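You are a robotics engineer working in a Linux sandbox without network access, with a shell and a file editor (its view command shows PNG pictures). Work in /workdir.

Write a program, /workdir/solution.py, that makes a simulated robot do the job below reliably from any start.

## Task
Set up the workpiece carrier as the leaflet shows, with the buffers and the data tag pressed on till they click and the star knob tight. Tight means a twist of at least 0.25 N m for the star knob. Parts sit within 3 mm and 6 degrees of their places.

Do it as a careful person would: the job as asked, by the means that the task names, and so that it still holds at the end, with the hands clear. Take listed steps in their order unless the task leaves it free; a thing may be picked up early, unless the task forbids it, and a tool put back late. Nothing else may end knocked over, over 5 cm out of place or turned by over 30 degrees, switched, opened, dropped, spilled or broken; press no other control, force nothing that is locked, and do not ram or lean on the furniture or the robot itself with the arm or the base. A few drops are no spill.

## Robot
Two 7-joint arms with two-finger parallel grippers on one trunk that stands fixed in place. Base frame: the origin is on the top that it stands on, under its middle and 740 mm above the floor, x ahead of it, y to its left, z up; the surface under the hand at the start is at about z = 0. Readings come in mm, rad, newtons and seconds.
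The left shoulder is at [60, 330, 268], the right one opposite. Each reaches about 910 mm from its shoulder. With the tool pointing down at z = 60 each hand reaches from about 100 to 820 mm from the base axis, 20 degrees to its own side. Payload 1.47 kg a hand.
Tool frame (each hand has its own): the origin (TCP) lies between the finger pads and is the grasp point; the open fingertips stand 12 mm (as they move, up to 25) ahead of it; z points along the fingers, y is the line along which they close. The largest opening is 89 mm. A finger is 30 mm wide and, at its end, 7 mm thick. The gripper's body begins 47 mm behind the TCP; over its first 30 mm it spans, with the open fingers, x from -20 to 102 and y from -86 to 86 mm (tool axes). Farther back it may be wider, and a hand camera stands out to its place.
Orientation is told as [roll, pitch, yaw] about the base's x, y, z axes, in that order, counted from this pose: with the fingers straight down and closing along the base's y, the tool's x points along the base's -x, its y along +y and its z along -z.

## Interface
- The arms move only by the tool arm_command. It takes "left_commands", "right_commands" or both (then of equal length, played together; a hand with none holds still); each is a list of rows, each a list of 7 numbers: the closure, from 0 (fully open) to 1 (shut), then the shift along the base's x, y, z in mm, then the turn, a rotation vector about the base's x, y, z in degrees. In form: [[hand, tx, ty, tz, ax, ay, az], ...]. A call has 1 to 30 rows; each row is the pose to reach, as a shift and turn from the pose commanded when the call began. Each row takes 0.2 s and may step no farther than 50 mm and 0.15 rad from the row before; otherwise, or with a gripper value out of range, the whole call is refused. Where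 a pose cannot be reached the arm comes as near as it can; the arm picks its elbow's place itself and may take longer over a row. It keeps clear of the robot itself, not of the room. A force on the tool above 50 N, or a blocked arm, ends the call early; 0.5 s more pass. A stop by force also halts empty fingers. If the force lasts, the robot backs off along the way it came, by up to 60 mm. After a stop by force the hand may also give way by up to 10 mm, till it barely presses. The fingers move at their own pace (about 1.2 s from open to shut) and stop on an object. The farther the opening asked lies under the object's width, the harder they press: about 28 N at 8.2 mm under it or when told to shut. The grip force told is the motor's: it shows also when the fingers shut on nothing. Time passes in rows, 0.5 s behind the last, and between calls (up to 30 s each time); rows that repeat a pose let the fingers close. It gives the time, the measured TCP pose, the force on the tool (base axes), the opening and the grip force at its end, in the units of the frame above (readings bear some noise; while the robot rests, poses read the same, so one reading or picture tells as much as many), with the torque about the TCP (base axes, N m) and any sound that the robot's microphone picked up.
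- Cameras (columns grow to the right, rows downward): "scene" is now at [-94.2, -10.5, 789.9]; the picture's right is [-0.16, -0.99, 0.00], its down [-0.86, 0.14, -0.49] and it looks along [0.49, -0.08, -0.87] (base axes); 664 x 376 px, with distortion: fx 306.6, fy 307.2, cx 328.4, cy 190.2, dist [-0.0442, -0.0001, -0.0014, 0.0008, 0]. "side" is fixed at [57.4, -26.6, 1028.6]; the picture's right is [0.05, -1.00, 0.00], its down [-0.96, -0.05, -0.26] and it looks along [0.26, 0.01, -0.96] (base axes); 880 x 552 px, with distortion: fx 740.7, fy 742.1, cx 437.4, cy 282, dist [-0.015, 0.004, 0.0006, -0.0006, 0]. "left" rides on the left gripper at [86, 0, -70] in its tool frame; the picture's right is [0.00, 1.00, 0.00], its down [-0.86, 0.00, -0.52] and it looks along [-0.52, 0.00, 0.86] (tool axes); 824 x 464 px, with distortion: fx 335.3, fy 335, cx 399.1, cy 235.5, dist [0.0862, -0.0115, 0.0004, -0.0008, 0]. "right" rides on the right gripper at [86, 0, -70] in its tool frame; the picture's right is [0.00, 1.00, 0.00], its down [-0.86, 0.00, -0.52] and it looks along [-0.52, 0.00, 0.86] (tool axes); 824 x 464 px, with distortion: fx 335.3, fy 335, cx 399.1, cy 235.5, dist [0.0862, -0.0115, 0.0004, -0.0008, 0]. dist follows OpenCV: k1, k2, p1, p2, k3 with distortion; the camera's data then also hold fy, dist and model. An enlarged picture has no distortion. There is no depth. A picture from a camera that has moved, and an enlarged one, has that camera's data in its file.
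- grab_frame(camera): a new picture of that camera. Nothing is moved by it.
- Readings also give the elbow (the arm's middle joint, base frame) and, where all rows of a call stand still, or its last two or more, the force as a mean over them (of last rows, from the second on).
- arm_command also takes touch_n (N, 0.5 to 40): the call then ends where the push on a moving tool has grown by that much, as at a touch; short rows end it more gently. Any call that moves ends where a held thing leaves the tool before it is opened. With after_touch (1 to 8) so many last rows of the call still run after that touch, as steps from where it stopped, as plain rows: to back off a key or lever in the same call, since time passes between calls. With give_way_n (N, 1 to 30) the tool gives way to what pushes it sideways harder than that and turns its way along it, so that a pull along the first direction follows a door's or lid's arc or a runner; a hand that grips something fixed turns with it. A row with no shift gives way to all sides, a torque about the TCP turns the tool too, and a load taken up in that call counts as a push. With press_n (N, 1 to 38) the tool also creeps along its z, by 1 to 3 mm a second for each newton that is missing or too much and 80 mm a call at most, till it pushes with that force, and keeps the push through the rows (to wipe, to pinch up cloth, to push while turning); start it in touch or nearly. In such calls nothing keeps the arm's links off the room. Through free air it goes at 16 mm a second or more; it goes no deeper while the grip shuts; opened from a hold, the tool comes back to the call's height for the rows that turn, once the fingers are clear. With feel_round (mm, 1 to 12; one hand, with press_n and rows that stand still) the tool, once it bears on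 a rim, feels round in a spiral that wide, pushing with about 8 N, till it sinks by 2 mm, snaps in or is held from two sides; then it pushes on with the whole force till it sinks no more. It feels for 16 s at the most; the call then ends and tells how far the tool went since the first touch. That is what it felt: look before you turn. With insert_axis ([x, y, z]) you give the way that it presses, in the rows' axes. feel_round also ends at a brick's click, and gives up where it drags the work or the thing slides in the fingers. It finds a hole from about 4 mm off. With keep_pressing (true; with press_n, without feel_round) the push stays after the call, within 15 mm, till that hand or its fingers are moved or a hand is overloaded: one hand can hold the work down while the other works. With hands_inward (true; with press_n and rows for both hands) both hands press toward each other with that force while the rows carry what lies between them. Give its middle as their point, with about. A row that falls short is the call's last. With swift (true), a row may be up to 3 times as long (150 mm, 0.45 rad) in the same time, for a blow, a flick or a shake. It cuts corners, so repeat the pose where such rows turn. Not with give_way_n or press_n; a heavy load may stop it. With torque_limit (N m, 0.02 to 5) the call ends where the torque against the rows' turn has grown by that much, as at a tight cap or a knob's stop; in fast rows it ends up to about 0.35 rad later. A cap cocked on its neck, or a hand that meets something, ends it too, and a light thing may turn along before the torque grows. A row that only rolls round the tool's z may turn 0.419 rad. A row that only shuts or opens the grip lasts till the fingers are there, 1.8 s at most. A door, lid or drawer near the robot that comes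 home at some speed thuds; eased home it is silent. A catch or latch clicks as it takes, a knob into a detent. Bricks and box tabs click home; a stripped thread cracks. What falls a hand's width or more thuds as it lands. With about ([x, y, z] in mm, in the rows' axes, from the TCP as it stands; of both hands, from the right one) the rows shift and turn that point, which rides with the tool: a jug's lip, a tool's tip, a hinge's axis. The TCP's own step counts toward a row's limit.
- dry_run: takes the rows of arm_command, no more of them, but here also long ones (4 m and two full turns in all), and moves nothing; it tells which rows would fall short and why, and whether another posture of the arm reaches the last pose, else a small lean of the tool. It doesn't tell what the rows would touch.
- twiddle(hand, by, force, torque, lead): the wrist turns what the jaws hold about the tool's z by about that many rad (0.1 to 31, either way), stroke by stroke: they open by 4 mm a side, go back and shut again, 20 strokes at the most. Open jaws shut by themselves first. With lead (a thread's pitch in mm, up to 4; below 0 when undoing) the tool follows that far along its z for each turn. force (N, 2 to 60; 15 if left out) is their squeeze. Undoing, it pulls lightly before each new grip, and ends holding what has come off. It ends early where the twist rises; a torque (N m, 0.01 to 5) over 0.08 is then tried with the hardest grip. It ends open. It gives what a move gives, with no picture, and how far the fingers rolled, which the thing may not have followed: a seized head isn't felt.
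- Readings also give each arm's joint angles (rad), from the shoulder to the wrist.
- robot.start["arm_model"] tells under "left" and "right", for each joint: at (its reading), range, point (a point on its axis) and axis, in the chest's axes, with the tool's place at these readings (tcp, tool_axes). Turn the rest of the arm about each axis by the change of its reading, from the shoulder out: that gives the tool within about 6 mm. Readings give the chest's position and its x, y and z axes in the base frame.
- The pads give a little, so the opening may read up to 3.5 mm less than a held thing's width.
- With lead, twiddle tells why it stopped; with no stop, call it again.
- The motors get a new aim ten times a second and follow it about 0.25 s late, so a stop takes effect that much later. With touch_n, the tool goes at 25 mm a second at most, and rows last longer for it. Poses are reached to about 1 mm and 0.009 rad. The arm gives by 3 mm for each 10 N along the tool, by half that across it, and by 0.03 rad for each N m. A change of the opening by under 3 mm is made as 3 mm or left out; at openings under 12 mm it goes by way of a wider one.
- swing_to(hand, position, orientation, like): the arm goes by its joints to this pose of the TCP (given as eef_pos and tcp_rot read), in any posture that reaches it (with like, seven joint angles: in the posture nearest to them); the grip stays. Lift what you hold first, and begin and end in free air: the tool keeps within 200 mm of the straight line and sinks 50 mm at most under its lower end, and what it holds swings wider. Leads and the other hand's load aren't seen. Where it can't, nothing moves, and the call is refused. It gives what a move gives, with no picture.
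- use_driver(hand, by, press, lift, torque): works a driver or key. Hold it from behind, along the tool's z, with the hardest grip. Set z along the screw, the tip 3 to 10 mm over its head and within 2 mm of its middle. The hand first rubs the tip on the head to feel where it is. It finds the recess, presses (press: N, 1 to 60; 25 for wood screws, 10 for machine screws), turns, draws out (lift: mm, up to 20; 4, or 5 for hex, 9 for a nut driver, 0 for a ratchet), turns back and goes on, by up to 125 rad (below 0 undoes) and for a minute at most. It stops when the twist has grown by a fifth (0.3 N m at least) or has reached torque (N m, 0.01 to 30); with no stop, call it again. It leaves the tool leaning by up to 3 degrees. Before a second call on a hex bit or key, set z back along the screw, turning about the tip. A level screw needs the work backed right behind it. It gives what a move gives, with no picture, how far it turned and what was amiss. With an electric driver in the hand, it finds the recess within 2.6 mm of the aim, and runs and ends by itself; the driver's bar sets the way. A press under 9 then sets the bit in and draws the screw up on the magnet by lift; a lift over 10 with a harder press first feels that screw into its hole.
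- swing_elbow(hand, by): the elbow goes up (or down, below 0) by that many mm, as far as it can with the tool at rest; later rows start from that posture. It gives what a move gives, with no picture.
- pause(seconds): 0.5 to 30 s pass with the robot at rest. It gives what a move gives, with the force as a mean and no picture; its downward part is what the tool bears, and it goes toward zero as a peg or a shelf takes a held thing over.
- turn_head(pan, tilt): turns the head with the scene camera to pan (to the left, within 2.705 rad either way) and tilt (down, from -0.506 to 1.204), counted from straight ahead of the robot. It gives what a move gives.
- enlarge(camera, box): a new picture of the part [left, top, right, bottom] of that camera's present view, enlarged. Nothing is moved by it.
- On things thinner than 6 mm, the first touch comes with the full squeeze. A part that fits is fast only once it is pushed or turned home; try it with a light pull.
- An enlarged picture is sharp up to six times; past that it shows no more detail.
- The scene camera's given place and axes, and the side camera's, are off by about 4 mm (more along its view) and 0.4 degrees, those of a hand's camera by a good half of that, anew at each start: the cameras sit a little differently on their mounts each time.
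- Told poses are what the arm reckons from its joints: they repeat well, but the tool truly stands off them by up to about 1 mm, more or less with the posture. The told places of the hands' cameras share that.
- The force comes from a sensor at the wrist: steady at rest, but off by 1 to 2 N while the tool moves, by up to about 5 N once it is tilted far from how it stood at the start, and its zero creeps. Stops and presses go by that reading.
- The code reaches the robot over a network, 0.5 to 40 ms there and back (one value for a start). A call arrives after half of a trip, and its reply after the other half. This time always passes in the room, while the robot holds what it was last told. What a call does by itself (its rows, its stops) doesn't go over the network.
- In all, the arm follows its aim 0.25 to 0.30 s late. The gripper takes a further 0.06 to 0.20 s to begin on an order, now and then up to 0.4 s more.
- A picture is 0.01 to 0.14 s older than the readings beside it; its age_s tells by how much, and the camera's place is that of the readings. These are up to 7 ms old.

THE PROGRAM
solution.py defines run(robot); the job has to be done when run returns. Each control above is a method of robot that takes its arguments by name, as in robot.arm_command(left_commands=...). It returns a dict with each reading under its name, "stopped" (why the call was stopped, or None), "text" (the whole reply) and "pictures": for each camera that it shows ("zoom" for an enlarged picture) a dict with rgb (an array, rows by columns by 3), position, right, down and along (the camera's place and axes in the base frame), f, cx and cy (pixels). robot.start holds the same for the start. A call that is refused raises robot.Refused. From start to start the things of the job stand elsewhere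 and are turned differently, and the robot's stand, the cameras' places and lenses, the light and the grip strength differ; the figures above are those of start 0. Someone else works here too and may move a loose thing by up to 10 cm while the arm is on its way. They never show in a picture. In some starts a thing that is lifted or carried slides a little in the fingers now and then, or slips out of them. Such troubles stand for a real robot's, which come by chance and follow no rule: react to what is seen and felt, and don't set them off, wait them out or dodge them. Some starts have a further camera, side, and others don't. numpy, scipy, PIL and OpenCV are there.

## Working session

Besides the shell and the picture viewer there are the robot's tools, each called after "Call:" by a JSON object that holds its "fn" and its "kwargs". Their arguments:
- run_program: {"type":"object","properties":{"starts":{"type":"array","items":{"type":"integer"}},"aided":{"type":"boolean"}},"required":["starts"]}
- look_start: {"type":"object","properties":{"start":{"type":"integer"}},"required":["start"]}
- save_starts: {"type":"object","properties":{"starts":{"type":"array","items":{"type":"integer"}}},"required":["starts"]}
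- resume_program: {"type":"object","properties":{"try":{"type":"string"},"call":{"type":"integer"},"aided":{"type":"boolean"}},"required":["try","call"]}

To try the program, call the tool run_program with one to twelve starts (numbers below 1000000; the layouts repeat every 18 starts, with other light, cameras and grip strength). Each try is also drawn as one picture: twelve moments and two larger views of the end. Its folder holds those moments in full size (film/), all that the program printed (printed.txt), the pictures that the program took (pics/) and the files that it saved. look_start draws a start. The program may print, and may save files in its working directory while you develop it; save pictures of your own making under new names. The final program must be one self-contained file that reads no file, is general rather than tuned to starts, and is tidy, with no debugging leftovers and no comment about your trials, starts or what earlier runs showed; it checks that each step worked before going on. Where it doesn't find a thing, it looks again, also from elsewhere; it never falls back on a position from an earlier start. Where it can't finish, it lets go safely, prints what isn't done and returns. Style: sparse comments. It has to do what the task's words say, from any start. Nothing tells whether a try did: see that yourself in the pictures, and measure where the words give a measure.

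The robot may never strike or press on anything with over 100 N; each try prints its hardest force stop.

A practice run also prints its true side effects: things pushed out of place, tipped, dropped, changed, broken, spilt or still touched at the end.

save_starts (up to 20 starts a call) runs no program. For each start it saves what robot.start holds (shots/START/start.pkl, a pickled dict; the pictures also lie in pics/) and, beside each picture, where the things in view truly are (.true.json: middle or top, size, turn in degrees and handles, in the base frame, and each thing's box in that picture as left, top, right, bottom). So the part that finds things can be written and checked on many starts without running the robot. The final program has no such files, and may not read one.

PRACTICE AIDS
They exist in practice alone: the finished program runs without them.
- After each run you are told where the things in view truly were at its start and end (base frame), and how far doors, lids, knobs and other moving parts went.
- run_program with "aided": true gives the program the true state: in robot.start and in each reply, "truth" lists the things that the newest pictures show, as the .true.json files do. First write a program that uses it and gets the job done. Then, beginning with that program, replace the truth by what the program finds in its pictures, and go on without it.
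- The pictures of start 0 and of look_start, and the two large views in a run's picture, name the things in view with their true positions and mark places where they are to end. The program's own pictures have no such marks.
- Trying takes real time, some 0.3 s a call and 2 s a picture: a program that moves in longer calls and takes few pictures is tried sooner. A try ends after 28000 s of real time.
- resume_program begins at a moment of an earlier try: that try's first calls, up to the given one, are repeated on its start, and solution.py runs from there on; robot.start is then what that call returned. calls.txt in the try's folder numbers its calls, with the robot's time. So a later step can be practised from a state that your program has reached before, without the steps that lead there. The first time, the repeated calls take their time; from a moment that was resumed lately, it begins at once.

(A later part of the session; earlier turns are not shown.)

```bash
cd /workdir && cat src/f_planning.py src/g_cell.py
```

```text
# ---------------------------------------------------------------- grasps

# Where the fingers may take a part: from and to which height, and its width there.
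BANDS = {
    'buffer': [(0.5, 19.5, 38)], 'tag': [(0.5, 12.3, 29.8)], 'washer': [(0.4, 7.6, 31.4)], 'nest': [(0, 16, 48)],
    'bush': [(14.5, 22.5, 27.6), (1.7, 14, 17.7)], 'knob': [(16, 25, 38.5), (0, 16, 18.4)],
    'thin pin': [(18, 30, 21.8), (30, 47, 11.8), (1.6, 18, 11.7)],
    'thick pin': [(18, 30, 21.8), (30, 47, 15.7), (1.6, 18, 11.7)],
}
# Up to which tilt a part that is let go falls on its foot, and between which tilts on its side.
TOPPLES = {'buffer': (30, 78, 102), 'tag': (35, 82, 98), 'washer': (50, 0, 0), 'nest': (12, 0, 0), 'bush': (10, 55, 108),
           'knob': (10, 45, 108), 'thin pin': (-1, 75, 105), 'thick pin': (-1, 75, 105)}
APPROACH = 55.0
NUDGE = 26.0


class Grip(NamedTuple):
    T: np.ndarray
    lean: int
    width: float
    cost: float


class Plan(NamedTuple):
    cost: float
    hand: Hand
    grip: Grip
    opening: float
    pick: np.ndarray
    place: np.ndarray
    station: np.ndarray


@functools.lru_cache(None)
def grips(kind):
    """The ways to hold a part, as poses of the tool in the part's frame."""
    result = []
    for low, high, width in BANDS[kind]:
        tip = fingertip(width)
        wider = [solid for solid in own_solids(kind) if kind in PROFILES and solid[1][0] > width / 2 + 3]
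        fingers = np.vstack([points for points, _ in gripper_pieces(round(width))[:3]])
        choices = (((0, 180), range(-30, 40, 10), (0,)) if kind == 'nest'
                   else ((0,), range(-170, 190, 10), (0, -5, 5, -9, 9, -12, 12)))
        for yaw, lean, offset, depth in itertools.product(*choices, (0, 1.4, 2.5, 4, 6, 8, 12)):
            if abs(offset) > 10 and not 20 <= -lean * np.sign(offset) <= 40:
                continue
            T = pose(UP * (low + high) / 2 - tool(yaw, lean) @ [offset, 0, tip - depth], tool(yaw, lean))
            x, _, z = apply(inverse(T), np.arange(low + 0.25, high, 0.5)[:, None] * UP).T
            contact = 0.5 * ramp(np.minimum(15 - np.abs(x), tip - z), 0, 3.5).sum()
            if contact > 2.7 and all(distance(apply(T, fingers), solid).min() > 1.5 for solid in wider):
                result.append(Grip(T, lean, width, 5 / min(contact, 10) + 0.05 * abs(offset) + 0.5 * (abs(offset) > 10) + 0.02 * abs(depth - 6)))
    if kind in PROFILES:
        # End to end, which only serves to fetch a lying part out of a tight spot.
        for yaw, offset, depth in itertools.product((90, -90), (0, -6, 6, -11, 11), (4, 7)):
            R = turn_y(90) @ tool(yaw)
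            T = pose(UP * height(kind) / 2 - R @ [offset, 0, fingertip(height(kind)) - depth], R)
            result.append(Grip(T, 90, height(kind), 4 + 0.1 * abs(offset) + 4 / depth))
    return result


@functools.lru_cache(None)
def spins(step):
    return np.array([pose(R=turn_z(turn)) for turn in range(0, 360, step)])


@functools.lru_cache(None)
def gripper_corners(gap):
    tips, *_, body, camera, _ = (points for points, _ in gripper_pieces(round(gap)))
    groups = [tips[tips[:, 1] > 0], tips[tips[:, 1] < 0], body, camera]
    return np.vstack([box_surface(group.min(0), group.max(0), 100) for group in groups])


def corners_clear(poses, gap, room):
    """A quick first test for many poses of the tool."""
    points = gripper_corners(gap) @ poses[:, :3, :3].transpose(0, 2, 1) + poses[:, None, :3, 3]
    return np.minimum(room.around(points[:, :16], 1), room.around(points[:, 16:], 1)) > 0.9


def tightness(T, gaps, room):
    """A cost for how close the gripper at T comes to things; it may come closer from above than from the side."""
    if any(room.clearance(T, gap, 1) < 0.9 for gap in gaps):
        return np.inf
    return 0.25 * (4.5 - min(room.clearance(shifted(T, UP * 4), gap, 4.5) for gap in gaps)) ** 2


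def seating(hand, kind, grip, seat, room):
    """The cost and the tool's pose of the best way to put the part in its seat with this grip."""
    best = np.inf, None
    if not -40 <= grip.lean <= 60 or kind == 'knob' and (grip.width < 30 or grip.lean or abs(grip.T[0, 3]) > 1):
        return best
    poses = seat @ spins(360 if kind == 'nest' else 15) @ grip.T
    options = [(hand.effort(T), T) for T in poses[corners_clear(poses, grip.width + 6, room)]]
    for effort, T in sorted(options, key=lambda option: option[0]):
        if effort < best[0]:
            best = min(best, (effort + tightness(T, (grip.width, grip.width + 6), room), T), key=lambda option: option[0])
    return best[0] + (abs(grip.lean) / 25) ** 1.5, best[1]


def station(hand, bare, room):
    """A free place on the mat, with a bearing in which the tool can lean far to both sides there."""
    raised = Room([(shifted(T, UP * 20), half, is_round) for T, half, is_round in room.solids])
    free, places = ndimage.distance_transform_edt(np.pad(bare, 1))[1:-1:6, 1:-1:6] * CELL, AREA[::6, ::6]
    headroom = np.min([distance(places + UP * 180, solid) for solid in ROBOT_SOLIDS + hand.cell.backdrop()], 0)
    costs = norm(places - [340, 300 * hand.side, 0]) / 250 + ramp(headroom, 220, 80) * 3 - np.minimum(free, 80) / 30

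    def roomy(place, yaw, lean):
        return all(raised.clearance(backed(pose(place + UP * 38, tool(yaw, lean)), by), 50, 7) > 6 for by in (90, 45, 0))

    options = []
    for cost, place in sorted(zip(costs[free > 35], places[free > 35]), key=lambda option: option[0])[:150]:
        if len(options) > 8 and cost > sorted(option[0] for option in options)[8]:
            break
        for yaw in range(0, 360, 30):
            if roomy(place, yaw, 60) and roomy(place, yaw, -28):
                poses = [pose(place + UP * 38, tool(yaw, lean)) for lean in (60, -28)]
                cramped = sum(not roomy(place, yaw + turn, 60) for turn in (-20, 20))
                used = sum(norm(place - T[:3, 3]) < 80 and turn_z(yaw)[:, 0] @ T[:3, 0] > 0.7 for T in hand.cell.stations[:-1])
                strain = sum(hand.strain(shifted(T, -UP * 15)) for T in poses)
                options.append((cost + 0.5 * cramped + 2 * used + strain, pose(place, turn_z(yaw)), poses))
    for cost, place, poses in sorted(options, key=lambda option: option[0])[:20]:
        if np.isfinite(cost) and hand.route(shifted(poses[0], UP * 30), poses):
            return place
    return None


def stages_left(kind, tilt):
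    """How many more times a part that is let go at this tilt has to be handled; None if it might fall either way."""
    upright, low, high = TOPPLES[kind]
    return 1 if tilt <= upright else 2 if low <= tilt <= high else 3 if tilt > 165 else None


def setting_down(hand, thing, grip, place, room):
    """The cost and the tool's pose of the best way to set the part down with this grip, nearer to upright."""
    options = [(np.inf, None)]
    for lean in range(-25, 61, 5) if place is not None else ():
        R = tool(0, lean) @ grip.T[:3, :3].T
        tilt = angle_between(R[:, 2], UP)
        stages = stages_left(thing.kind, tilt)
        if stages is None:
            continue
        idle = len(hand.cell.stations) * (1 < stages >= (stages_left(thing.kind, thing.tilt) or 3))
        if stages == 2 and ('pin' in thing.kind or abs(R[1, 2]) > 0.5):
            R = turn_z(-np.degrees(np.arctan2(R[1, 2], R[0, 2]))) @ R
        T = place @ pose(UP * resting_heights(thing.kind, R, [0])[0], R) @ pose(-UP * height(thing.kind) / 2) @ grip.T
        drop = max(1.2 - apply(T, gripper_corners(grip.width))[:16, 2].min(), 0)
        askew = min(abs(tilt - resting) for resting in RESTING_TILTS.get(thing.kind, (0,)))
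        if drop < 6:
            options.append((6 * stages + 10 * idle + drop / 2 + askew / 12 + ((lean - 10) / 35) ** 2, shifted(T, UP * drop)))
    best = options[0]
    for cost, T in sorted(options[1:], key=lambda option: option[0]):
        if cost < best[0]:
            cost += tightness(T, (grip.width, grip.width + 10), room) + hand.effort(T)
            best = min(best, (cost, T), key=lambda option: option[0])
    return best


def picks(thing, grip, room):
    """Poses of the tool that take the thing with this grip, from above and with the corners clear, and their costs."""
    step = 360 if thing.kind == 'nest' else 60 if thing.kind == 'knob' and grip.width > 30 else 15
    poses = thing.T @ spins(step) @ grip.T
    poses = poses[(poses[:, 2, 2] < -0.45) & (poses[:, 2, 0] > -0.6)]
    costs = (np.degrees(np.arccos(np.clip(-poses[:, 2, 2], -1, 1))) / 45) ** 2 + 2 * poses[:, 2, 1] ** 2
    if thing.tilt > 45:
        # A lying part rolls aside, so one finger may come down close along it.
        poses = np.vstack([poses @ pose([0, shift, 0]) for shift in (0, -3, 3)])
        costs = np.r_[costs, costs + 3, costs + 3]
    clear = corners_clear(poses, grip.width + 5, room) if len(poses) else []
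    return poses[clear], costs[clear]


def picking(grip, T, room):
    """The cost of the pick and the opening to come with."""
    tight, opening = min((tightness(T, (grip.width, grip.width + extra), room) + 2.5 - extra / 4, grip.width + extra)
                         for extra in (10, 5))
    if np.isinf(tight) or any(room.clearance(backed(T, by), opening, 3) < 2 for by in (12, 25, 40, APPROACH)):
        return np.inf, opening
    return tight, opening


def plans(cell, thing, seat):
    """Ways to take the thing to its seat, or to a better pose on the table; the best first."""
    room = cell.room(but=thing)
    stations = functools.lru_cache(None)(lambda hand: station(hand, cell.bare_mat(but=thing), room))

    def by_grip(hand, grip, poses, awkward):
        """Yields ever closer lower bounds of the cost, and a plan once its cost is known."""
        cost = grip.cost + np.clip(-hand.side * thing.centre[1] / 40, 0, 3.5)
        for T in (plan.pick for plan in cell.tried if plan.hand is hand):
            awkward = awkward + 0.6 + 1.5 * (np.abs(poses - T)[:, :3] < [0.3, 0.3, 0.3, 15]).all((1, 2))
        yield cost + awkward.min() + min(abs(grip.lean) / 25, 3.3) ** 1.5 + 2, None
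        awkward = awkward + [hand.effort(T) for T in poses]
        yield cost + awkward.min() + min(abs(grip.lean) / 25, 3.3) ** 1.5 + 1, None
        (onward, place), via = seating(hand, thing.kind, grip, seat, room), None
        if onward > 7:
            yield cost + awkward.min() + 7, None
            staging = setting_down(hand, thing, grip, stations(hand), room)
            if staging[0] < onward:
                (onward, place), via = staging, stations(hand)
        found = []
        for k in np.argsort(awkward):
            bound = cost + onward + awkward[k]
            while found and found[0][0] <= bound:
                yield heapq.heappop(found)[::2]
            yield bound, None
            tight, opening = picking(grip, poses[k], room)
            heapq.heappush(found, (bound + tight, k, Plan(bound + tight, hand, grip, opening, poses[k], place, via)))
        yield from (entry[::2] for entry in sorted(found))

    searches = [by_grip(hand, grip, *options) for grip in grips(thing.kind) for options in [picks(thing, grip, room)]
                for hand in cell.hands if len(options[0])]
    for cost, plan in heapq.merge(*searches, key=lambda entry: entry[0]):
        if np.isinf(cost):
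            return
        if plan:
            yield plan


def touching(thing, R, spot, toward, gap):
    """The pose in which the shut fingers, going toward the spot, have come within that gap of the thing."""
    fingers = np.vstack([piece for piece, _ in gripper_pieces(0)[:2]]) @ R.T
    toe = fingers[fingers[:, 2] < fingers[:, 2].min() + 2].mean(0)
    places = spot - toe - np.arange(60, 0, -1.0)[:, None] * toward
    return pose(places[np.argmax(Room(thing.solids()).around(fingers + places[:, None], 4) < gap)], R)


def part_shoves(thing, room):
    """Pushes that take a part out of a tight spot: their cost, where the fingers aim and how far they go."""
    points = apply(thing.T, part_cloud(thing.kind)) + UP * 3
    for bearing, length in itertools.product(range(0, 360, 10), (50, 100)):
        way = turn_z(bearing)[:, 0]
        rear = (points[points @ way < (points @ way).min() + 3].mean(0) - thing.centre) * [1, 1, 0]
        if (angle_between(-rear, way) <= 20
                and all(room.around(points + way * by) >= min(room.around(points), 0) for by in range(10, length + 30, 10))):
            space = sum(room.around(thing.centre[None] + way * length + UP * z, z) / z for z in (30, 130))
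            yield -8 * space, thing.centre * [1, 1, 0] + UP * 5, way * length


def board_shoves(board, thing, others):
    """Pushes that slide a board a little away from a part that lies against its side."""
    half, local = np.array(PLATES[board.kind][0]) / 2, apply(inverse(board.T), thing.centre)
    side = np.argmax(np.abs(local[:2]) - half[:2])
    way, along = -np.sign(local[side]) * board.T[:3, side], board.T[:3, 1 - side]
    ahead = apply(board.T, box_surface(-half * [1, 1, 0] + UP * 5, half * [1, 1, 0] + UP * 5, 10)) + way * NUDGE
    if 0 < abs(local[side]) - half[side] < 25 and Room(others).around(ahead) > 0:
        for offset in range(-60, 61, 15):
            yield abs(offset) / 20, board.T[:3, 3] - way * half[side] + along * offset + UP * 5, way * NUDGE


def shoves(cell, thing):
    """Ways to make room round a part with shut fingers, by pushing it or else a board; the best first."""
    leanings = [(0, 0), *itertools.product(range(0, 360, 30), (20, 35, 50))]
    boards = [board for board in cell.things if 'board' in board.kind and board.kind not in cell.nudged]
    for pushed in [thing, *boards]:
        room, options = cell.room(but=pushed), []
        for cost, spot, travel in part_shoves(thing, room) if pushed is thing else board_shoves(pushed, thing, cell.solids(but=pushed)):
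            way = unit(travel)
            for (yaw, lean), spin in itertools.product(leanings, range(0, 360, 90)):
                R = tool(np.degrees(np.arctan2(way[1], way[0])) + yaw, lean) @ turn_z(spin)
                askew = np.abs(way @ R[:, :2]).min() + abs(np.cross(UP, way) @ R[:, 2])
                options.append((cost + lean / 30 + 2 * askew, R, spot, travel))
        for _, R, spot, travel in sorted(options, key=lambda option: option[0])[:2000]:
            T = touching(pushed, R, spot, unit(travel), 3.5)
            poses = [backed(T, by) for by in (0, 20, APPROACH)] + [shifted(T, travel * k / 5) for k in range(1, 6)]
            if all(room.clearance(each, 0, 2) > 1 for each in poses):
                yield from ((hand, pushed, T, travel) for hand in sorted(cell.hands, key=lambda hand: hand.effort(T)) if hand.strain(T) < 3)

# ---------------------------------------------------------------- looking

# Poses from which a hand sees its half of the table: x, y, z, bearing and lean; each round looks from elsewhere.
SURVEYS = [((335, 290, 380, 180, 19), (255, 135, 390, 0, 12)),
           ((345, 400, 385, 180, 24), (290, 140, 390, 0, 5)),
           ((330, 170, 385, 180, 22), (300, 380, 390, 0, 10))]
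PLATE_KINDS = ('carrier', 'board B', 'board A')


def zoom_box(T, point, zoom):
    """The part of a hand camera's picture that lies round the point."""
    local = apply(inverse(T @ CAMERA), point)
    ray = local[:2] / local[2]
    half = np.array([412, 232]) / zoom
    middle = np.clip([399, 235] + 335 * ray * (1 + 0.08 * ray @ ray), half, [824, 464] - half)
    return [int(value) for value in np.r_[middle - half, middle + half]]


def view_pose(eye, point, yaw):
    """A pose of the tool whose camera, at eye, has the point well clear of the fingers; None if it would not."""
    sight = turn_z(-yaw) @ (point - eye)
    R = tool(yaw, np.clip(23 - np.degrees(np.arctan2(sight[0], -sight[2])), 0, 55))
    T = pose(eye - R @ CAMERA[:3, 3], R)
    x, y, z = apply(inverse(T @ CAMERA), point)
    return T if abs(x) < 0.7 * z and -0.45 * z < y < 0.02 * z else None


class Cell:
    """The robot and what it knows of the things on the table."""

    def __init__(self, robot):
        self.robot, self.reply = robot, robot.start
        self.things, self.clutter, self.ruled_out, self.tried, self.stations, self.nudged = [], [], [], [], [], []
        self.fast = False
        self.bare = None
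        self.rounds = itertools.cycle(SURVEYS)
        self.hands = Hand(self, 'left'), Hand(self, 'right')

    def ask(self, name, **arguments):
        try:
            reply = getattr(self.robot, name)(**arguments)
        except self.robot.Refused as refusal:
            raise Trouble(f'{name} was refused: {refusal}')
        heard = ' '.join(line for line in reply['text'].splitlines() if line.startswith('heard'))
        for sound in re.findall('snap|click|pop', heard):
            self.fast = sound != 'pop'
        return reply

    def call(self, name, **arguments):
        self.reply = self.ask(name, **arguments)
        return self.reply

    def first(self, kind):
        return next((thing for thing in self.things if thing.kind == kind), None)

    def others(self, but=None):
        return [thing for thing in self.things if thing is not but and all(thing is not hand.held for hand in self.hands)]

    def solids(self, but=None):
        return ROBOT_SOLIDS + self.clutter + self.backdrop()[:1] + solids_of(self.others(but))

    def room(self, but=None):
        return Room(KEEP_OFF + self.solids(but))

    def backdrop(self):
        """The wall, taken to stand right behind the leaflet, and the leaflet."""
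        leaflet = self.first('leaflet')
        return [box((leaflet.T[0, 3] + 250, 0, 500), (100, 3000, 1000)), *leaflet.solids()] if leaflet else []

    def fitted(self):
        return [thing for thing in self.things if thing.seat is not None]

    def bare_mat(self, but):
        bare = self.bare.copy()
        for solid in solids_of(thing for thing in self.others(but) if thing.kind in KIT):
            bare &= distance(AREA * [1, 1, 0] + UP * solid[0][2, 3], solid) > 0
        return bare

    def move_carrier(self, T):
        self.first('carrier').T = T
        for thing in self.fitted():
            thing.T = T @ thing.seat

    def use(self, hand):
        for other in self.hands:
            if other is not hand:
                other.park()

    def picture(self, hand, box):
        reply = self.ask('enlarge', camera=hand.name, box=box)
        return View(reply['pictures']['zoom'], hand, hand.T, hand.gap)

    def close_up(self, hand, point, zoom):
        return self.picture(hand, zoom_box(hand.T, point, zoom))

    def look(self, hand, point, zoom, earlier=(), high=250, out=140, yaws=(180, 135, 225, 90, 270)):
        """Goes and takes a picture of the point, from another side than the earlier ones; None if it cannot."""
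        options, solids, room = [], self.solids(), self.room()
        for bearing in circle(12):
            eye = point * [1, 1, 0] + out * bearing + UP * high
            if any(angle_between(bearing, (view.eye - point) * [1, 1, 0]) < 80 for view in earlier):
                continue
            blocked = hidden(point + circle(8) * 12, eye, [s for s in solids if distance(point, s) > 3], 0).mean()
            for T in (view_pose(eye, point, yaw) for yaw in yaws):
                if T is not None and room.clearance(T, OPEN) > 20:
                    options.append((hand.effort(T) + 2 * blocked, T))
        for cost, T in sorted(options, key=lambda option: option[0])[:6]:
            if np.isfinite(cost) and hand.go(T):
                return self.close_up(hand, point, zoom)
        return None

    def overview(self):
        views = []
        for hand, poses in zip(self.hands, [next(self.rounds)] * 2):
            own = []
            if self.things:
                self.use(hand)
            for x, y, z, yaw, lean in poses:
                T = pose([x, y * hand.side, z], tool(yaw, lean))
                if not (self.things or own) or not hand.go(T):
                    hand.swing(T)
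                hand.raise_elbow()
                own.append(self.picture(hand, [100, 0, 700, 338]))
            if hand.mat is None:
                hand.mat = np.mean([mat_colour(view) for view in own], 0)
            views += own
            hand.park()
        return views

    def map_table(self):
        """Finds the flat things, the leaflet and the clutter, and calibrates the cameras on them."""
        views = []
        for _ in SURVEYS:
            views += self.overview()
            flats = []
            for kind in ('nest', *PLATE_KINDS):
                flats += filter(None, [find_flat(kind, views, flats)])
            plates, leaflet = [thing for thing in flats if thing.kind != 'nest'], find_leaflet(views, solids_of(flats))
            if leaflet and sum(plate.score > 0.36 for plate in plates) == 3:
                break
        if len(plates) < 3 or not leaflet:
            raise Trouble('the carrier, a board or the leaflet is not in sight')
        self.things = flats + leaflet
        calibrate(views + self.carrier_views(), plates, (8, 6, 4, 3, 2, 1.5, 1))
        self.clutter, self.bare = find_clutter(views, self.things)
        return views

    def survey(self):
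        """Looks over the whole table for everything that is not yet fitted."""
        if self.bare is None:
            self.things = []
            views = self.map_table()
        else:
            views = self.overview()
            for kind in ('nest', *PLATE_KINDS):
                known, flats = self.first(kind), [t for t in self.things if t.kind in PLATES and t.kind != kind and t.seat is None]
                if known not in self.fitted():
                    found = find_flat(kind, views, flats, known, self.fitted() * (kind == 'carrier'))
                    self.things = [thing for thing in [*self.things, found] if thing and thing is not known]
        remembered = [thing for thing in self.things if thing.kind in PROFILES and thing.seat is None]
        self.things = [thing for thing in self.things if thing not in remembered]
        for thing in self.things:
            if thing.kind in PLATES and thing.seat is None and thing.score > 0.3:
                refine(thing, views, (5, 3, 2, 1.5), UPRIGHT if thing.kind == 'nest' else FLAT, self.solids(but=thing))
        self.move_carrier(self.first('carrier').T)
        for thing in remembered:
            thing.score = min(thing.score, 22)
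        wanted = {kind: count - sum(thing.kind == kind for thing in self.fitted()) for kind, count in KIT.items()}
        self.things += find_parts(views, wanted, self.things, self.clutter, self.ruled_out, remembered)

    def carrier_views(self):
        middle, views = apply(self.first('carrier').T, UP * PLATE_TOP), []
        for hand in self.hands:
            own = []
            for yaws in ((180,), (90 * hand.side, 60 * hand.side)):
                own += filter(None, [self.look(hand, middle, 1.2, own, 270, 80, yaws)])
            views += own
            hand.park()
        return views

    def further_view(self, thing, views):
        for hand in sorted(self.hands, key=lambda hand: -hand.side * thing.centre[1]):
            self.use(hand)
            view = self.look(hand, thing.centre, 1.4 if thing.kind == 'nest' else 2.6, views)
            if view:
                return [view]
        return []

    def inspect(self, thing):
        """Looks at a loose thing from side after side, till its pose is beyond doubt, and corrects it."""
        views, others = self.further_view(thing, []), self.others(but=thing)
        for _ in range(3):
            views += self.further_view(thing, views)
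            best, *rest = identify(thing, views, others, self.clutter)
            log('inspect', thing.kind, thing.centre, [v.n for v in views], [(o.kind, round(o.tilt), round(o.score)) for o in [best, *rest[:3]]], best.centre) #DEV
            if best.kind != thing.kind or best.score < 15:
                break
            rivals = [other for other in rest if other.kind != best.kind or angle_between(other.axis, best.axis) > 25
                      or other.kind == 'nest' and other.T[:3, 0] @ best.T[:3, 0] < 0]
            moved, thing.T = norm(best.centre - thing.centre), best.T
            if moved < 25 and best.score > max([DOUBTFUL] + [rival.score + 9 for rival in rivals]):
                break
        if best.kind != thing.kind or best.score < 28:
            self.things.remove(thing)
            self.ruled_out.append(thing)
            raise Trouble(f'the {thing.kind} is not where it was seen')
        thing.T, thing.score = settle(best, views, solids_of(others)).T, best.score
        log_views('inspect', views, [thing], thing.centre) #DEV
        return views
```

```bash
cd /workdir && cat src/h_job.py
```

```text
# ---------------------------------------------------------------- the job

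# The leaflet's steps: the part and its seat on the carrier.
STEPS = ([('buffer', (*at, PLATE_TOP)) for at in STUDS] + [('tag', (*TAG_PEG, PLATE_TOP))]
         + [('bush', (*at, 6)) for at in BUSH_HOLES]
         + [('thin pin', (*BUSH_HOLES[0], 11)), ('thick pin', (*BUSH_HOLES[1], 11))]
         + [('nest', (0, 0, 41)), ('washer', (0, 0, 57)), ('knob', (0, 0, 65))])
# How high above its seat a part meets its post or hole, and how low it has to get to count as threaded on.
MEETS = {'buffer': 15, 'tag': 9, 'bush': 14, 'thin pin': 18, 'thick pin': 18, 'nest': 36, 'washer': 20, 'knob': 12}
ENTERED = {'buffer': 8, 'tag': 4, 'bush': 4, 'thin pin': 6, 'thick pin': 6, 'nest': 4, 'washer': 6, 'knob': 10.3}
HOVER = 18
PATIENCE = 9
FASTENED = ('buffer', 'tag', 'knob')
PRESS_N = 36
KNOB_TORQUE = 0.4
KNOB_LEVEL = STEPS[-1][1][2] + height('knob') + fingertip(40) - 13
THREAD_PITCH = 1.25


def pick(cell, thing, plan, views):
    hand = plan.hand
    view = cell.close_up(hand, thing.centre, 1.3 if thing.kind == 'nest' else 2.5)
    solids, before = cell.solids(but=thing), thing.T
    alone = refine(Thing(thing.kind, before), [view], (3, 2, 1), (2, 2, 0.5, 0.01, 0.01, 0.03), solids)
    share, length = edge_support(alone, [view], solids)
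    log('pregrasp', view.n, round(share, 2), round(length), alone.centre - thing.centre) #DEV
    log_views('pregrasp', [view], [alone], thing.centre) #DEV
    if share < 0.3 and length > 30:
        raise Trouble(f'the {thing.kind} has moved')
    settle(thing, views + [view], solids)
    goal = shifted(plan.pick, thing.centre - apply(before, UP * height(thing.kind) / 2))
    hand.move(backed(goal, 22))
    stopped = hand.shift(goal[:3, 3] - hand.T[:3, 3], step=4, touch_n=7)
    log('  down', goal[:3, 3] - hand.T[:3, 3], bool(stopped), thing.centre, round(thing.tilt)) #DEV
    if (goal[:3, 3] - hand.T[:3, 3]) @ goal[:3, 2] > 2.5:
        raise Trouble(f'the fingers met something beside the {thing.kind}')
    if stopped:
        hand.shift(-goal[:3, 2])
    hand.set_opening(plan.grip.width - 9)
    log('  shut', hand.gap, plan.grip.width, hand.reading('wrist_force')) #DEV
    if not -5 < hand.gap - plan.grip.width < 3:
        raise Trouble(f'the {thing.kind} is not between the fingers')
    hand.held, hand.origin = thing, hand.T
    hand.grip = inverse(plan.grip.T @ pose(apply(inverse(goal), hand.T[:3, 3]) * [1, 0, 1]))
    if hand.shift(UP * 30, step=5, touch_n=15) or not hand.holds():
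        raise Trouble(f'the {thing.kind} did not come along')


def let_go(hand, opening):
    if hand.held:
        hand.held.T, hand.held.squeeze = hand.T @ hand.grip, 1.0
    hand.set_opening(opening)
    hand.held = None
    hand.shift(-APPROACH * hand.T[:3, 2])


def carry(hand, goal, then):
    if not hand.go(goal, then):
        raise Trouble(f'there is no way to carry the {hand.held.kind}')
    hand.raise_elbow()
    if not hand.holds():
        raise Trouble(f'the {hand.held.kind} slipped out')


def set_down(hand, place):
    carry(hand, shifted(place, UP * 30), [place])
    stopped = hand.shift(-UP * 22, step=5, touch_n=5)
    if not stopped:
        stopped = hand.shift(place[:3, 3] - hand.T[:3, 3] - UP, step=1.2, touch_n=3)
    log('set down', place[:3, 3] - hand.T[:3, 3], bool(stopped), hand.reading('wrist_force')) #DEV
    let_go(hand, hand.gap + 11)


def track_carrier(cell, view, covers):
    """The carrier's pose as this view shows it, with the view's own error in height and slant."""
    known = cell.first('carrier').T
    carrier = refine(Thing('carrier', known), [view], (5, 3.5, 2.5, 1.5, 1, 0.8), (1.5, 1.5, 0.7, 0.0015, 0.0015, 0.01),
                     covers, cell.fitted())
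    riders = [Thing(thing.kind, carrier.T @ thing.seat) for thing in cell.fitted()]
    share, length = edge_support(carrier, [view], covers + solids_of(riders))
    log('carrier', view.n, round(share, 2), round(length), carrier.T[:3, 3] - known[:3, 3], round(heading(carrier.T) - heading(known), 2)) #DEV
    if share < 0.45 * length / (length + 10):
        raise Trouble('the carrier has moved')
    cell.move_carrier(pose(carrier.T[:3, 3] * [1, 1, 0], turn_z(heading(carrier.T))))
    return carrier.T


def measure_held(hand, view):
    """Finds the part between the fingers, where it may have slid or turned."""
    part, options = hand.held, []
    spin = 0.004 if part.kind in PLATES else 0.1
    for slid, tilt, freedom in [(0, 0, 0.004)] + [(slid, tilt, 0.15) for slid in (0, 6) for tilt in (0, -10, 10)]:
        option = Thing(part.kind, shifted(hand.T, -UP * slid) @ pose(R=turn_y(tilt)) @ hand.grip)
        option.squeeze = min((hand.gap + 0.8) / 38, 1) if part.kind == 'buffer' else 1
        refine(option, [view], (5, 3, 2, 1.3, 0.8), (2, 0.7, 2, 0.002, freedom, spin))
        options.append((edge_support(option, [view])[0] - 0.07 * bool(options), option))
    share, best = max(options, key=lambda option: option[0])
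    log('in hand', round(share, 2), np.array([o[0] for o in options]), (inverse(hand.T) @ best.T - hand.grip)[:3, 3], round(best.tilt, 1)) #DEV
    if share < 0.35:
        raise Trouble(f'the {part.kind} has shifted in the fingers')
    part.T, part.squeeze, hand.grip = best.T, best.squeeze, inverse(hand.T) @ best.T


def aim(cell, hand, seat):
    """Measures the held part and the carrier in one picture; gives the tool's pose with the part in its seat."""
    part = hand.held
    view = cell.close_up(hand, apply(hand.T @ hand.grip, UP * height(part.kind) / 2), 1.3)
    measure_held(hand, view)
    home = track_carrier(cell, view, part.solids()) @ seat
    log_views('aim', [view], [part, Thing('carrier', home @ inverse(seat))]) #DEV
    if part.kind in PROFILES:
        home = pose(home[:3, 3], turn_onto(part.axis, UP) @ part.T[:3, :3])
    return home @ inverse(hand.grip)


def lower(hand, goal):
    """Lowers the held part till it bears; gives the height that is left to the goal."""
    stopped = hand.shift(UP * (goal[2, 3] - hand.T[2, 3] - 1.5), step=1.6, touch_n=6)
    log('  lower', hand.T[:3, 3] - goal[:3, 3], bool(stopped)) #DEV
    if not hand.holds():
        raise Trouble(f'the {hand.held.kind} slipped out')
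    return hand.T[2, 3] - goal[2, 3]


def press(hand, force, **options):
    hand.command(hand.rows([hand.T] * 8), press_n=force, insert_axis=[0, 0, -1], **options)


def insert(cell, hand, seat):
    kind = hand.held.kind
    for _ in range(3):
        hover, goal = hand.T, aim(cell, hand, seat)
        above = shifted(goal, UP * (MEETS[kind] + 4))
        hand.move(above)
        if norm(above[:2, 3] - hand.T[:2, 3]) > 0.4:
            hand.move(above)
        left = lower(hand, goal)
        for _ in range(2):
            if left > ENTERED[kind]:
                press(hand, 12, feel_round=3)
                log('  feel', hand.T[:3, 3] - goal[:3, 3], cell.reply['stopped']) #DEV
                left = lower(hand, goal)
        if left <= ENTERED[kind]:
            return
        if hand.shift(UP * (hover[2, 3] - hand.T[2, 3]), step=4, touch_n=15):
            break
    raise Trouble(f'the {kind} does not go into its seat')


def screw_on(cell, hand):
    """Turns the knob till the twist has risen; tells whether it has."""
    for _ in range(6):
        reply = cell.call('twiddle', hand=hand.name, by=31, force=25, torque=KNOB_TORQUE, lead=THREAD_PITCH)
        log('  twiddle', hand.T[:3, 3], reply['stopped']) #DEV
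        hand.opening, hand.held = hand.gap, None
        if reply['stopped']:
            return 'torque asked' in reply['stopped']
        hand.shift(UP * min(KNOB_LEVEL - hand.T[2, 3], 0), step=3, touch_n=6)
    return False


def check_seat(cell, hand, thing, seat):
    point = apply(cell.first('carrier').T @ seat, UP * height(thing.kind))
    steep = angle_between((hand.T @ CAMERA)[:3, 3] - point, UP) < 18
    view = steep and cell.look(hand, point, 1.6) or cell.close_up(hand, point, 1.3)
    thing.seat, solids = None, cell.solids(but=thing)
    home = track_carrier(cell, view, thing.solids()) @ seat

    def fitting(T):
        option = refine(Thing(thing.kind, T), [view], (3, 2, 1.2, 0.8), (0.1, 0.1, 5, 0.001, 0.001, 0.3), solids)
        share, length = edge_support(option, [view], solids)
        return (share - 0.3) * length, share, option

    score, share, seen = max((fitting(home @ pose(R=turn_z(spin))) for spin in range(0, 60 if thing.kind == 'knob' else 1, 15)),
                             key=lambda option: option[1])
    log('seat', thing.kind, round(share, 2), seen.T[:3, 3] - home[:3, 3], round(seen.tilt, 1)) #DEV
    log_views('seat', [view], [seen, cell.first('carrier')]) #DEV
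    if share < 0.42 or abs(seen.T[2, 3] - home[2, 3]) > 2.5:
        raise Trouble(f'the {thing.kind} is not in its seat')
    if thing.kind in REVERSAL and fitting(reversed_pose(Thing(thing.kind, home)))[0] > score + 3:
        raise Trouble(f'the {thing.kind} may be upside down')
    thing.seat, thing.T = seat, cell.first('carrier').T @ seat


def fit(cell, plan, seat):
    hand, thing = plan.hand, plan.hand.held
    carry(hand, shifted(plan.place, UP * (MEETS[thing.kind] + HOVER)), [plan.place])
    insert(cell, hand, seat)
    if thing.kind == 'knob':
        cell.fast = screw_on(cell, hand)
        thing.T = cell.first('carrier').T @ seat
    let_go(hand, max(hand.opening, hand.gap + 6, plan.grip.width + 6))
    check_seat(cell, hand, thing, seat)


def fasten(cell, thing):
    """Presses or screws home, with an empty hand, a part that sits on its post."""
    room = cell.room(but=thing)
    opening, reach = (56, fingertip(40) - 11) if thing.kind == 'knob' else (0, fingertip(0) + 3)
    poses = [pose(thing.T[:3, 3] + UP * (height(thing.kind) + reach), tool(yaw, lean)) for yaw in range(0, 360, 30)
             for lean in ((0,) if thing.kind == 'knob' else (0, -15, 15))]
    options = [(hand.effort(T) + tightness(T, [opening], room) + 8 * abs(T[2, 0]), hand, T) for hand in cell.hands for T in poses]
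    for cost, hand, T in sorted(options, key=lambda option: option[0])[:8]:
        cell.use(hand)
        hand.opening = opening
        if np.isfinite(cost) and hand.go(shifted(T, UP * 40), [T]):
            hand.set_opening(opening)
            known, seat = cell.first('carrier').T, thing.seat
            track_carrier(cell, cell.close_up(hand, thing.centre, 1.3), [])
            hand.move(shifted(cell.first('carrier').T @ inverse(known) @ T, UP * 12))
            hand.shift(-UP * 12, step=2, touch_n=6)
            if thing.kind == 'knob':
                cell.fast = screw_on(cell, hand)
            else:
                press(hand, PRESS_N)
                if not cell.fast:
                    hand.shift(-UP * 20, step=1.5, touch_n=40)
            log('  fasten', hand.T[:3, 3] - T[:3, 3], cell.fast) #DEV
            hand.shift(UP * APPROACH)
            hand.set_opening(70)
            return check_seat(cell, hand, thing, seat)
    raise Trouble(f'the {thing.kind} is out of reach')


def shove(cell, thing):
    for hand, pushed, T, travel in itertools.islice(shoves(cell, thing), 60):
        cell.use(hand)
        hand.opening = 0
        log('shove', hand.name, pushed.kind, T[:3, 3], T[:3, 2], travel) #DEV
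        if hand.go(backed(T, APPROACH), [T, shifted(T, travel)]):
            hand.set_opening(0)
            hand.move(backed(T, 22))
            if hand.shift(T[:3, 3] - hand.T[:3, 3], step=3, touch_n=5) and norm(T[:3, 3] - hand.T[:3, 3]) > 3:
                raise Trouble(f'the fingers met something beside the {thing.kind}')
            hand.shift(travel, step=3, touch_n=8 if pushed is thing else 25)
            log('  shoved', hand.T[:3, 3] - T[:3, 3], cell.reply['stopped'], hand.reading('wrist_force')) #DEV
            pushed.T = shifted(pushed.T, (hand.T[:3, 3] - T[:3, 3]) * [1, 1, 0])
            hand.shift(-3 * unit(travel))
            let_go(hand, 0)
            if pushed is not thing:
                cell.nudged.append(pushed.kind)
                cell.survey()
            return
    raise Trouble(f'the {thing.kind} cannot be grasped')


def handle(cell, thing, seat):
    """Takes the thing to its seat, or one stage nearer to upright."""
    views, home = cell.inspect(thing), cell.first('carrier').T @ seat
    offset = inverse(home) @ thing.T
    if (thing.tilt < 8 and norm(offset[:2, 3]) < 3.5 and (thing.kind != 'nest' or offset[0, 0] > 0.99)
            and offset[2, 3] < (ENTERED[thing.kind] + 1 if thing.kind in FASTENED else 2.5)):
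        thing.seat = seat
        cell.fast &= thing.kind != 'knob' or offset[2, 3] < 2.5
        return
    for plan in itertools.islice(plans(cell, thing, home), 40):
        cell.use(plan.hand)
        plan.hand.opening = plan.opening
        above, onward = backed(plan.pick, APPROACH), [plan.pick, shifted(plan.pick, UP * 30)]
        log('plan', plan.hand.name, round(plan.cost, 2), 'b', plan.grip.lean, 'w', plan.grip.width, round(plan.opening - plan.grip.width), 'final' * (plan.station is None), plan.pick[:3, 2], plan.place[:3, 3].round(), plan.place[:3, 2]) #DEV
        if plan.hand.go(above, onward) and plan.hand.in_reach(plan.hand.legs([above, *onward])):
            cell.tried.append(plan)
            pick(cell, thing, plan, views)
            if plan.station is None:
                return fit(cell, plan, seat)
            set_down(plan.hand, plan.place)
            cell.stations.append(plan.station)
            return cell.tried.pop()
    shove(cell, thing)


def recover(cell):
    """Puts back what a hand still holds and takes the hands clear."""
    for hand in cell.hands:
        try:
            if hand.held and hand.holds():
                set_down(hand, hand.origin)
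        except Trouble:
            if hand.holds():
                hand.shift(-UP * 140, step=5, touch_n=4)
        if hand.held or hand.T[2, 3] < 110:
            let_go(hand, hand.gap + 10)


def presume_fallen(cell, thing, seat):
    """Takes a part that was last known in the air to have come straight down."""
    home = cell.first('carrier').T @ seat
    if norm((thing.centre - home[:3, 3])[:2]) < 6 and thing.tilt < 10:
        thing.T = home
    elif thing.centre[2] > 60:
        thing.T = shifted(thing.T, UP * (ground_level(thing.centre, cell.others(but=thing)) + 12 - thing.centre[2]))


def choose(cell, kind, home):
    """The part for this seat: one that is already there, or else the easiest loose one."""
    loose = [thing for thing in cell.things if thing.kind == kind and thing.seat is None]
    if not loose:
        cell.ruled_out = []
        raise Trouble(f'no {kind} is in sight')
    return min(loose, key=lambda thing: (norm((thing.centre - home[:3, 3])[:2]) > 25, thing.score < 25, thing.tilt // 10, -thing.score))


def do_step(cell, kind, seat):
    cell.fast, cell.tried, cell.ruled_out, cell.stations = False, [], [], []
    thing, troubles, stale = None, 0, cell.bare is None
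    for _ in range(30):
        try:
            if stale:
                cell.survey()
                log_things(cell) #DEV
                stale = False
            if thing is None or thing.seat is None:
                thing = choose(cell, kind, cell.first('carrier').T @ seat)
                handle(cell, thing, seat)
            if thing.seat is not None and kind in FASTENED and not cell.fast:
                fasten(cell, thing)
                if not cell.fast:
                    raise Trouble(f'the {kind} is not fast yet')
            if thing.seat is not None:
                return True
        except Trouble as trouble:
            print(f'{trouble}; looking again')
            log('TROUBLE', trouble) #DEV
            with contextlib.suppress(Trouble):
                recover(cell)
            if thing and thing.seat is None:
                presume_fallen(cell, thing, seat)
            troubles, stale = troubles + 1, True
            if troubles > PATIENCE:
                break
    return False


def run(robot):
    cell = Cell(robot)
    log_start(cell) #DEV
    for hand in cell.hands:
        with contextlib.suppress(Trouble):
            hand.move(pose([min(hand.T[0, 3], 400), hand.T[1, 3], 380], hand.T[:3, :3]))
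    for number, (kind, at) in enumerate(STEPS):
        log('=== step', number, kind); log_step(cell, number) #DEV
        if not do_step(cell, kind, pose(at)):
            print('not done:', ', '.join(kind for kind, _ in STEPS[number:]))
            break
    for hand in cell.hands:
        with contextlib.suppress(Trouble):
            hand.park()
```

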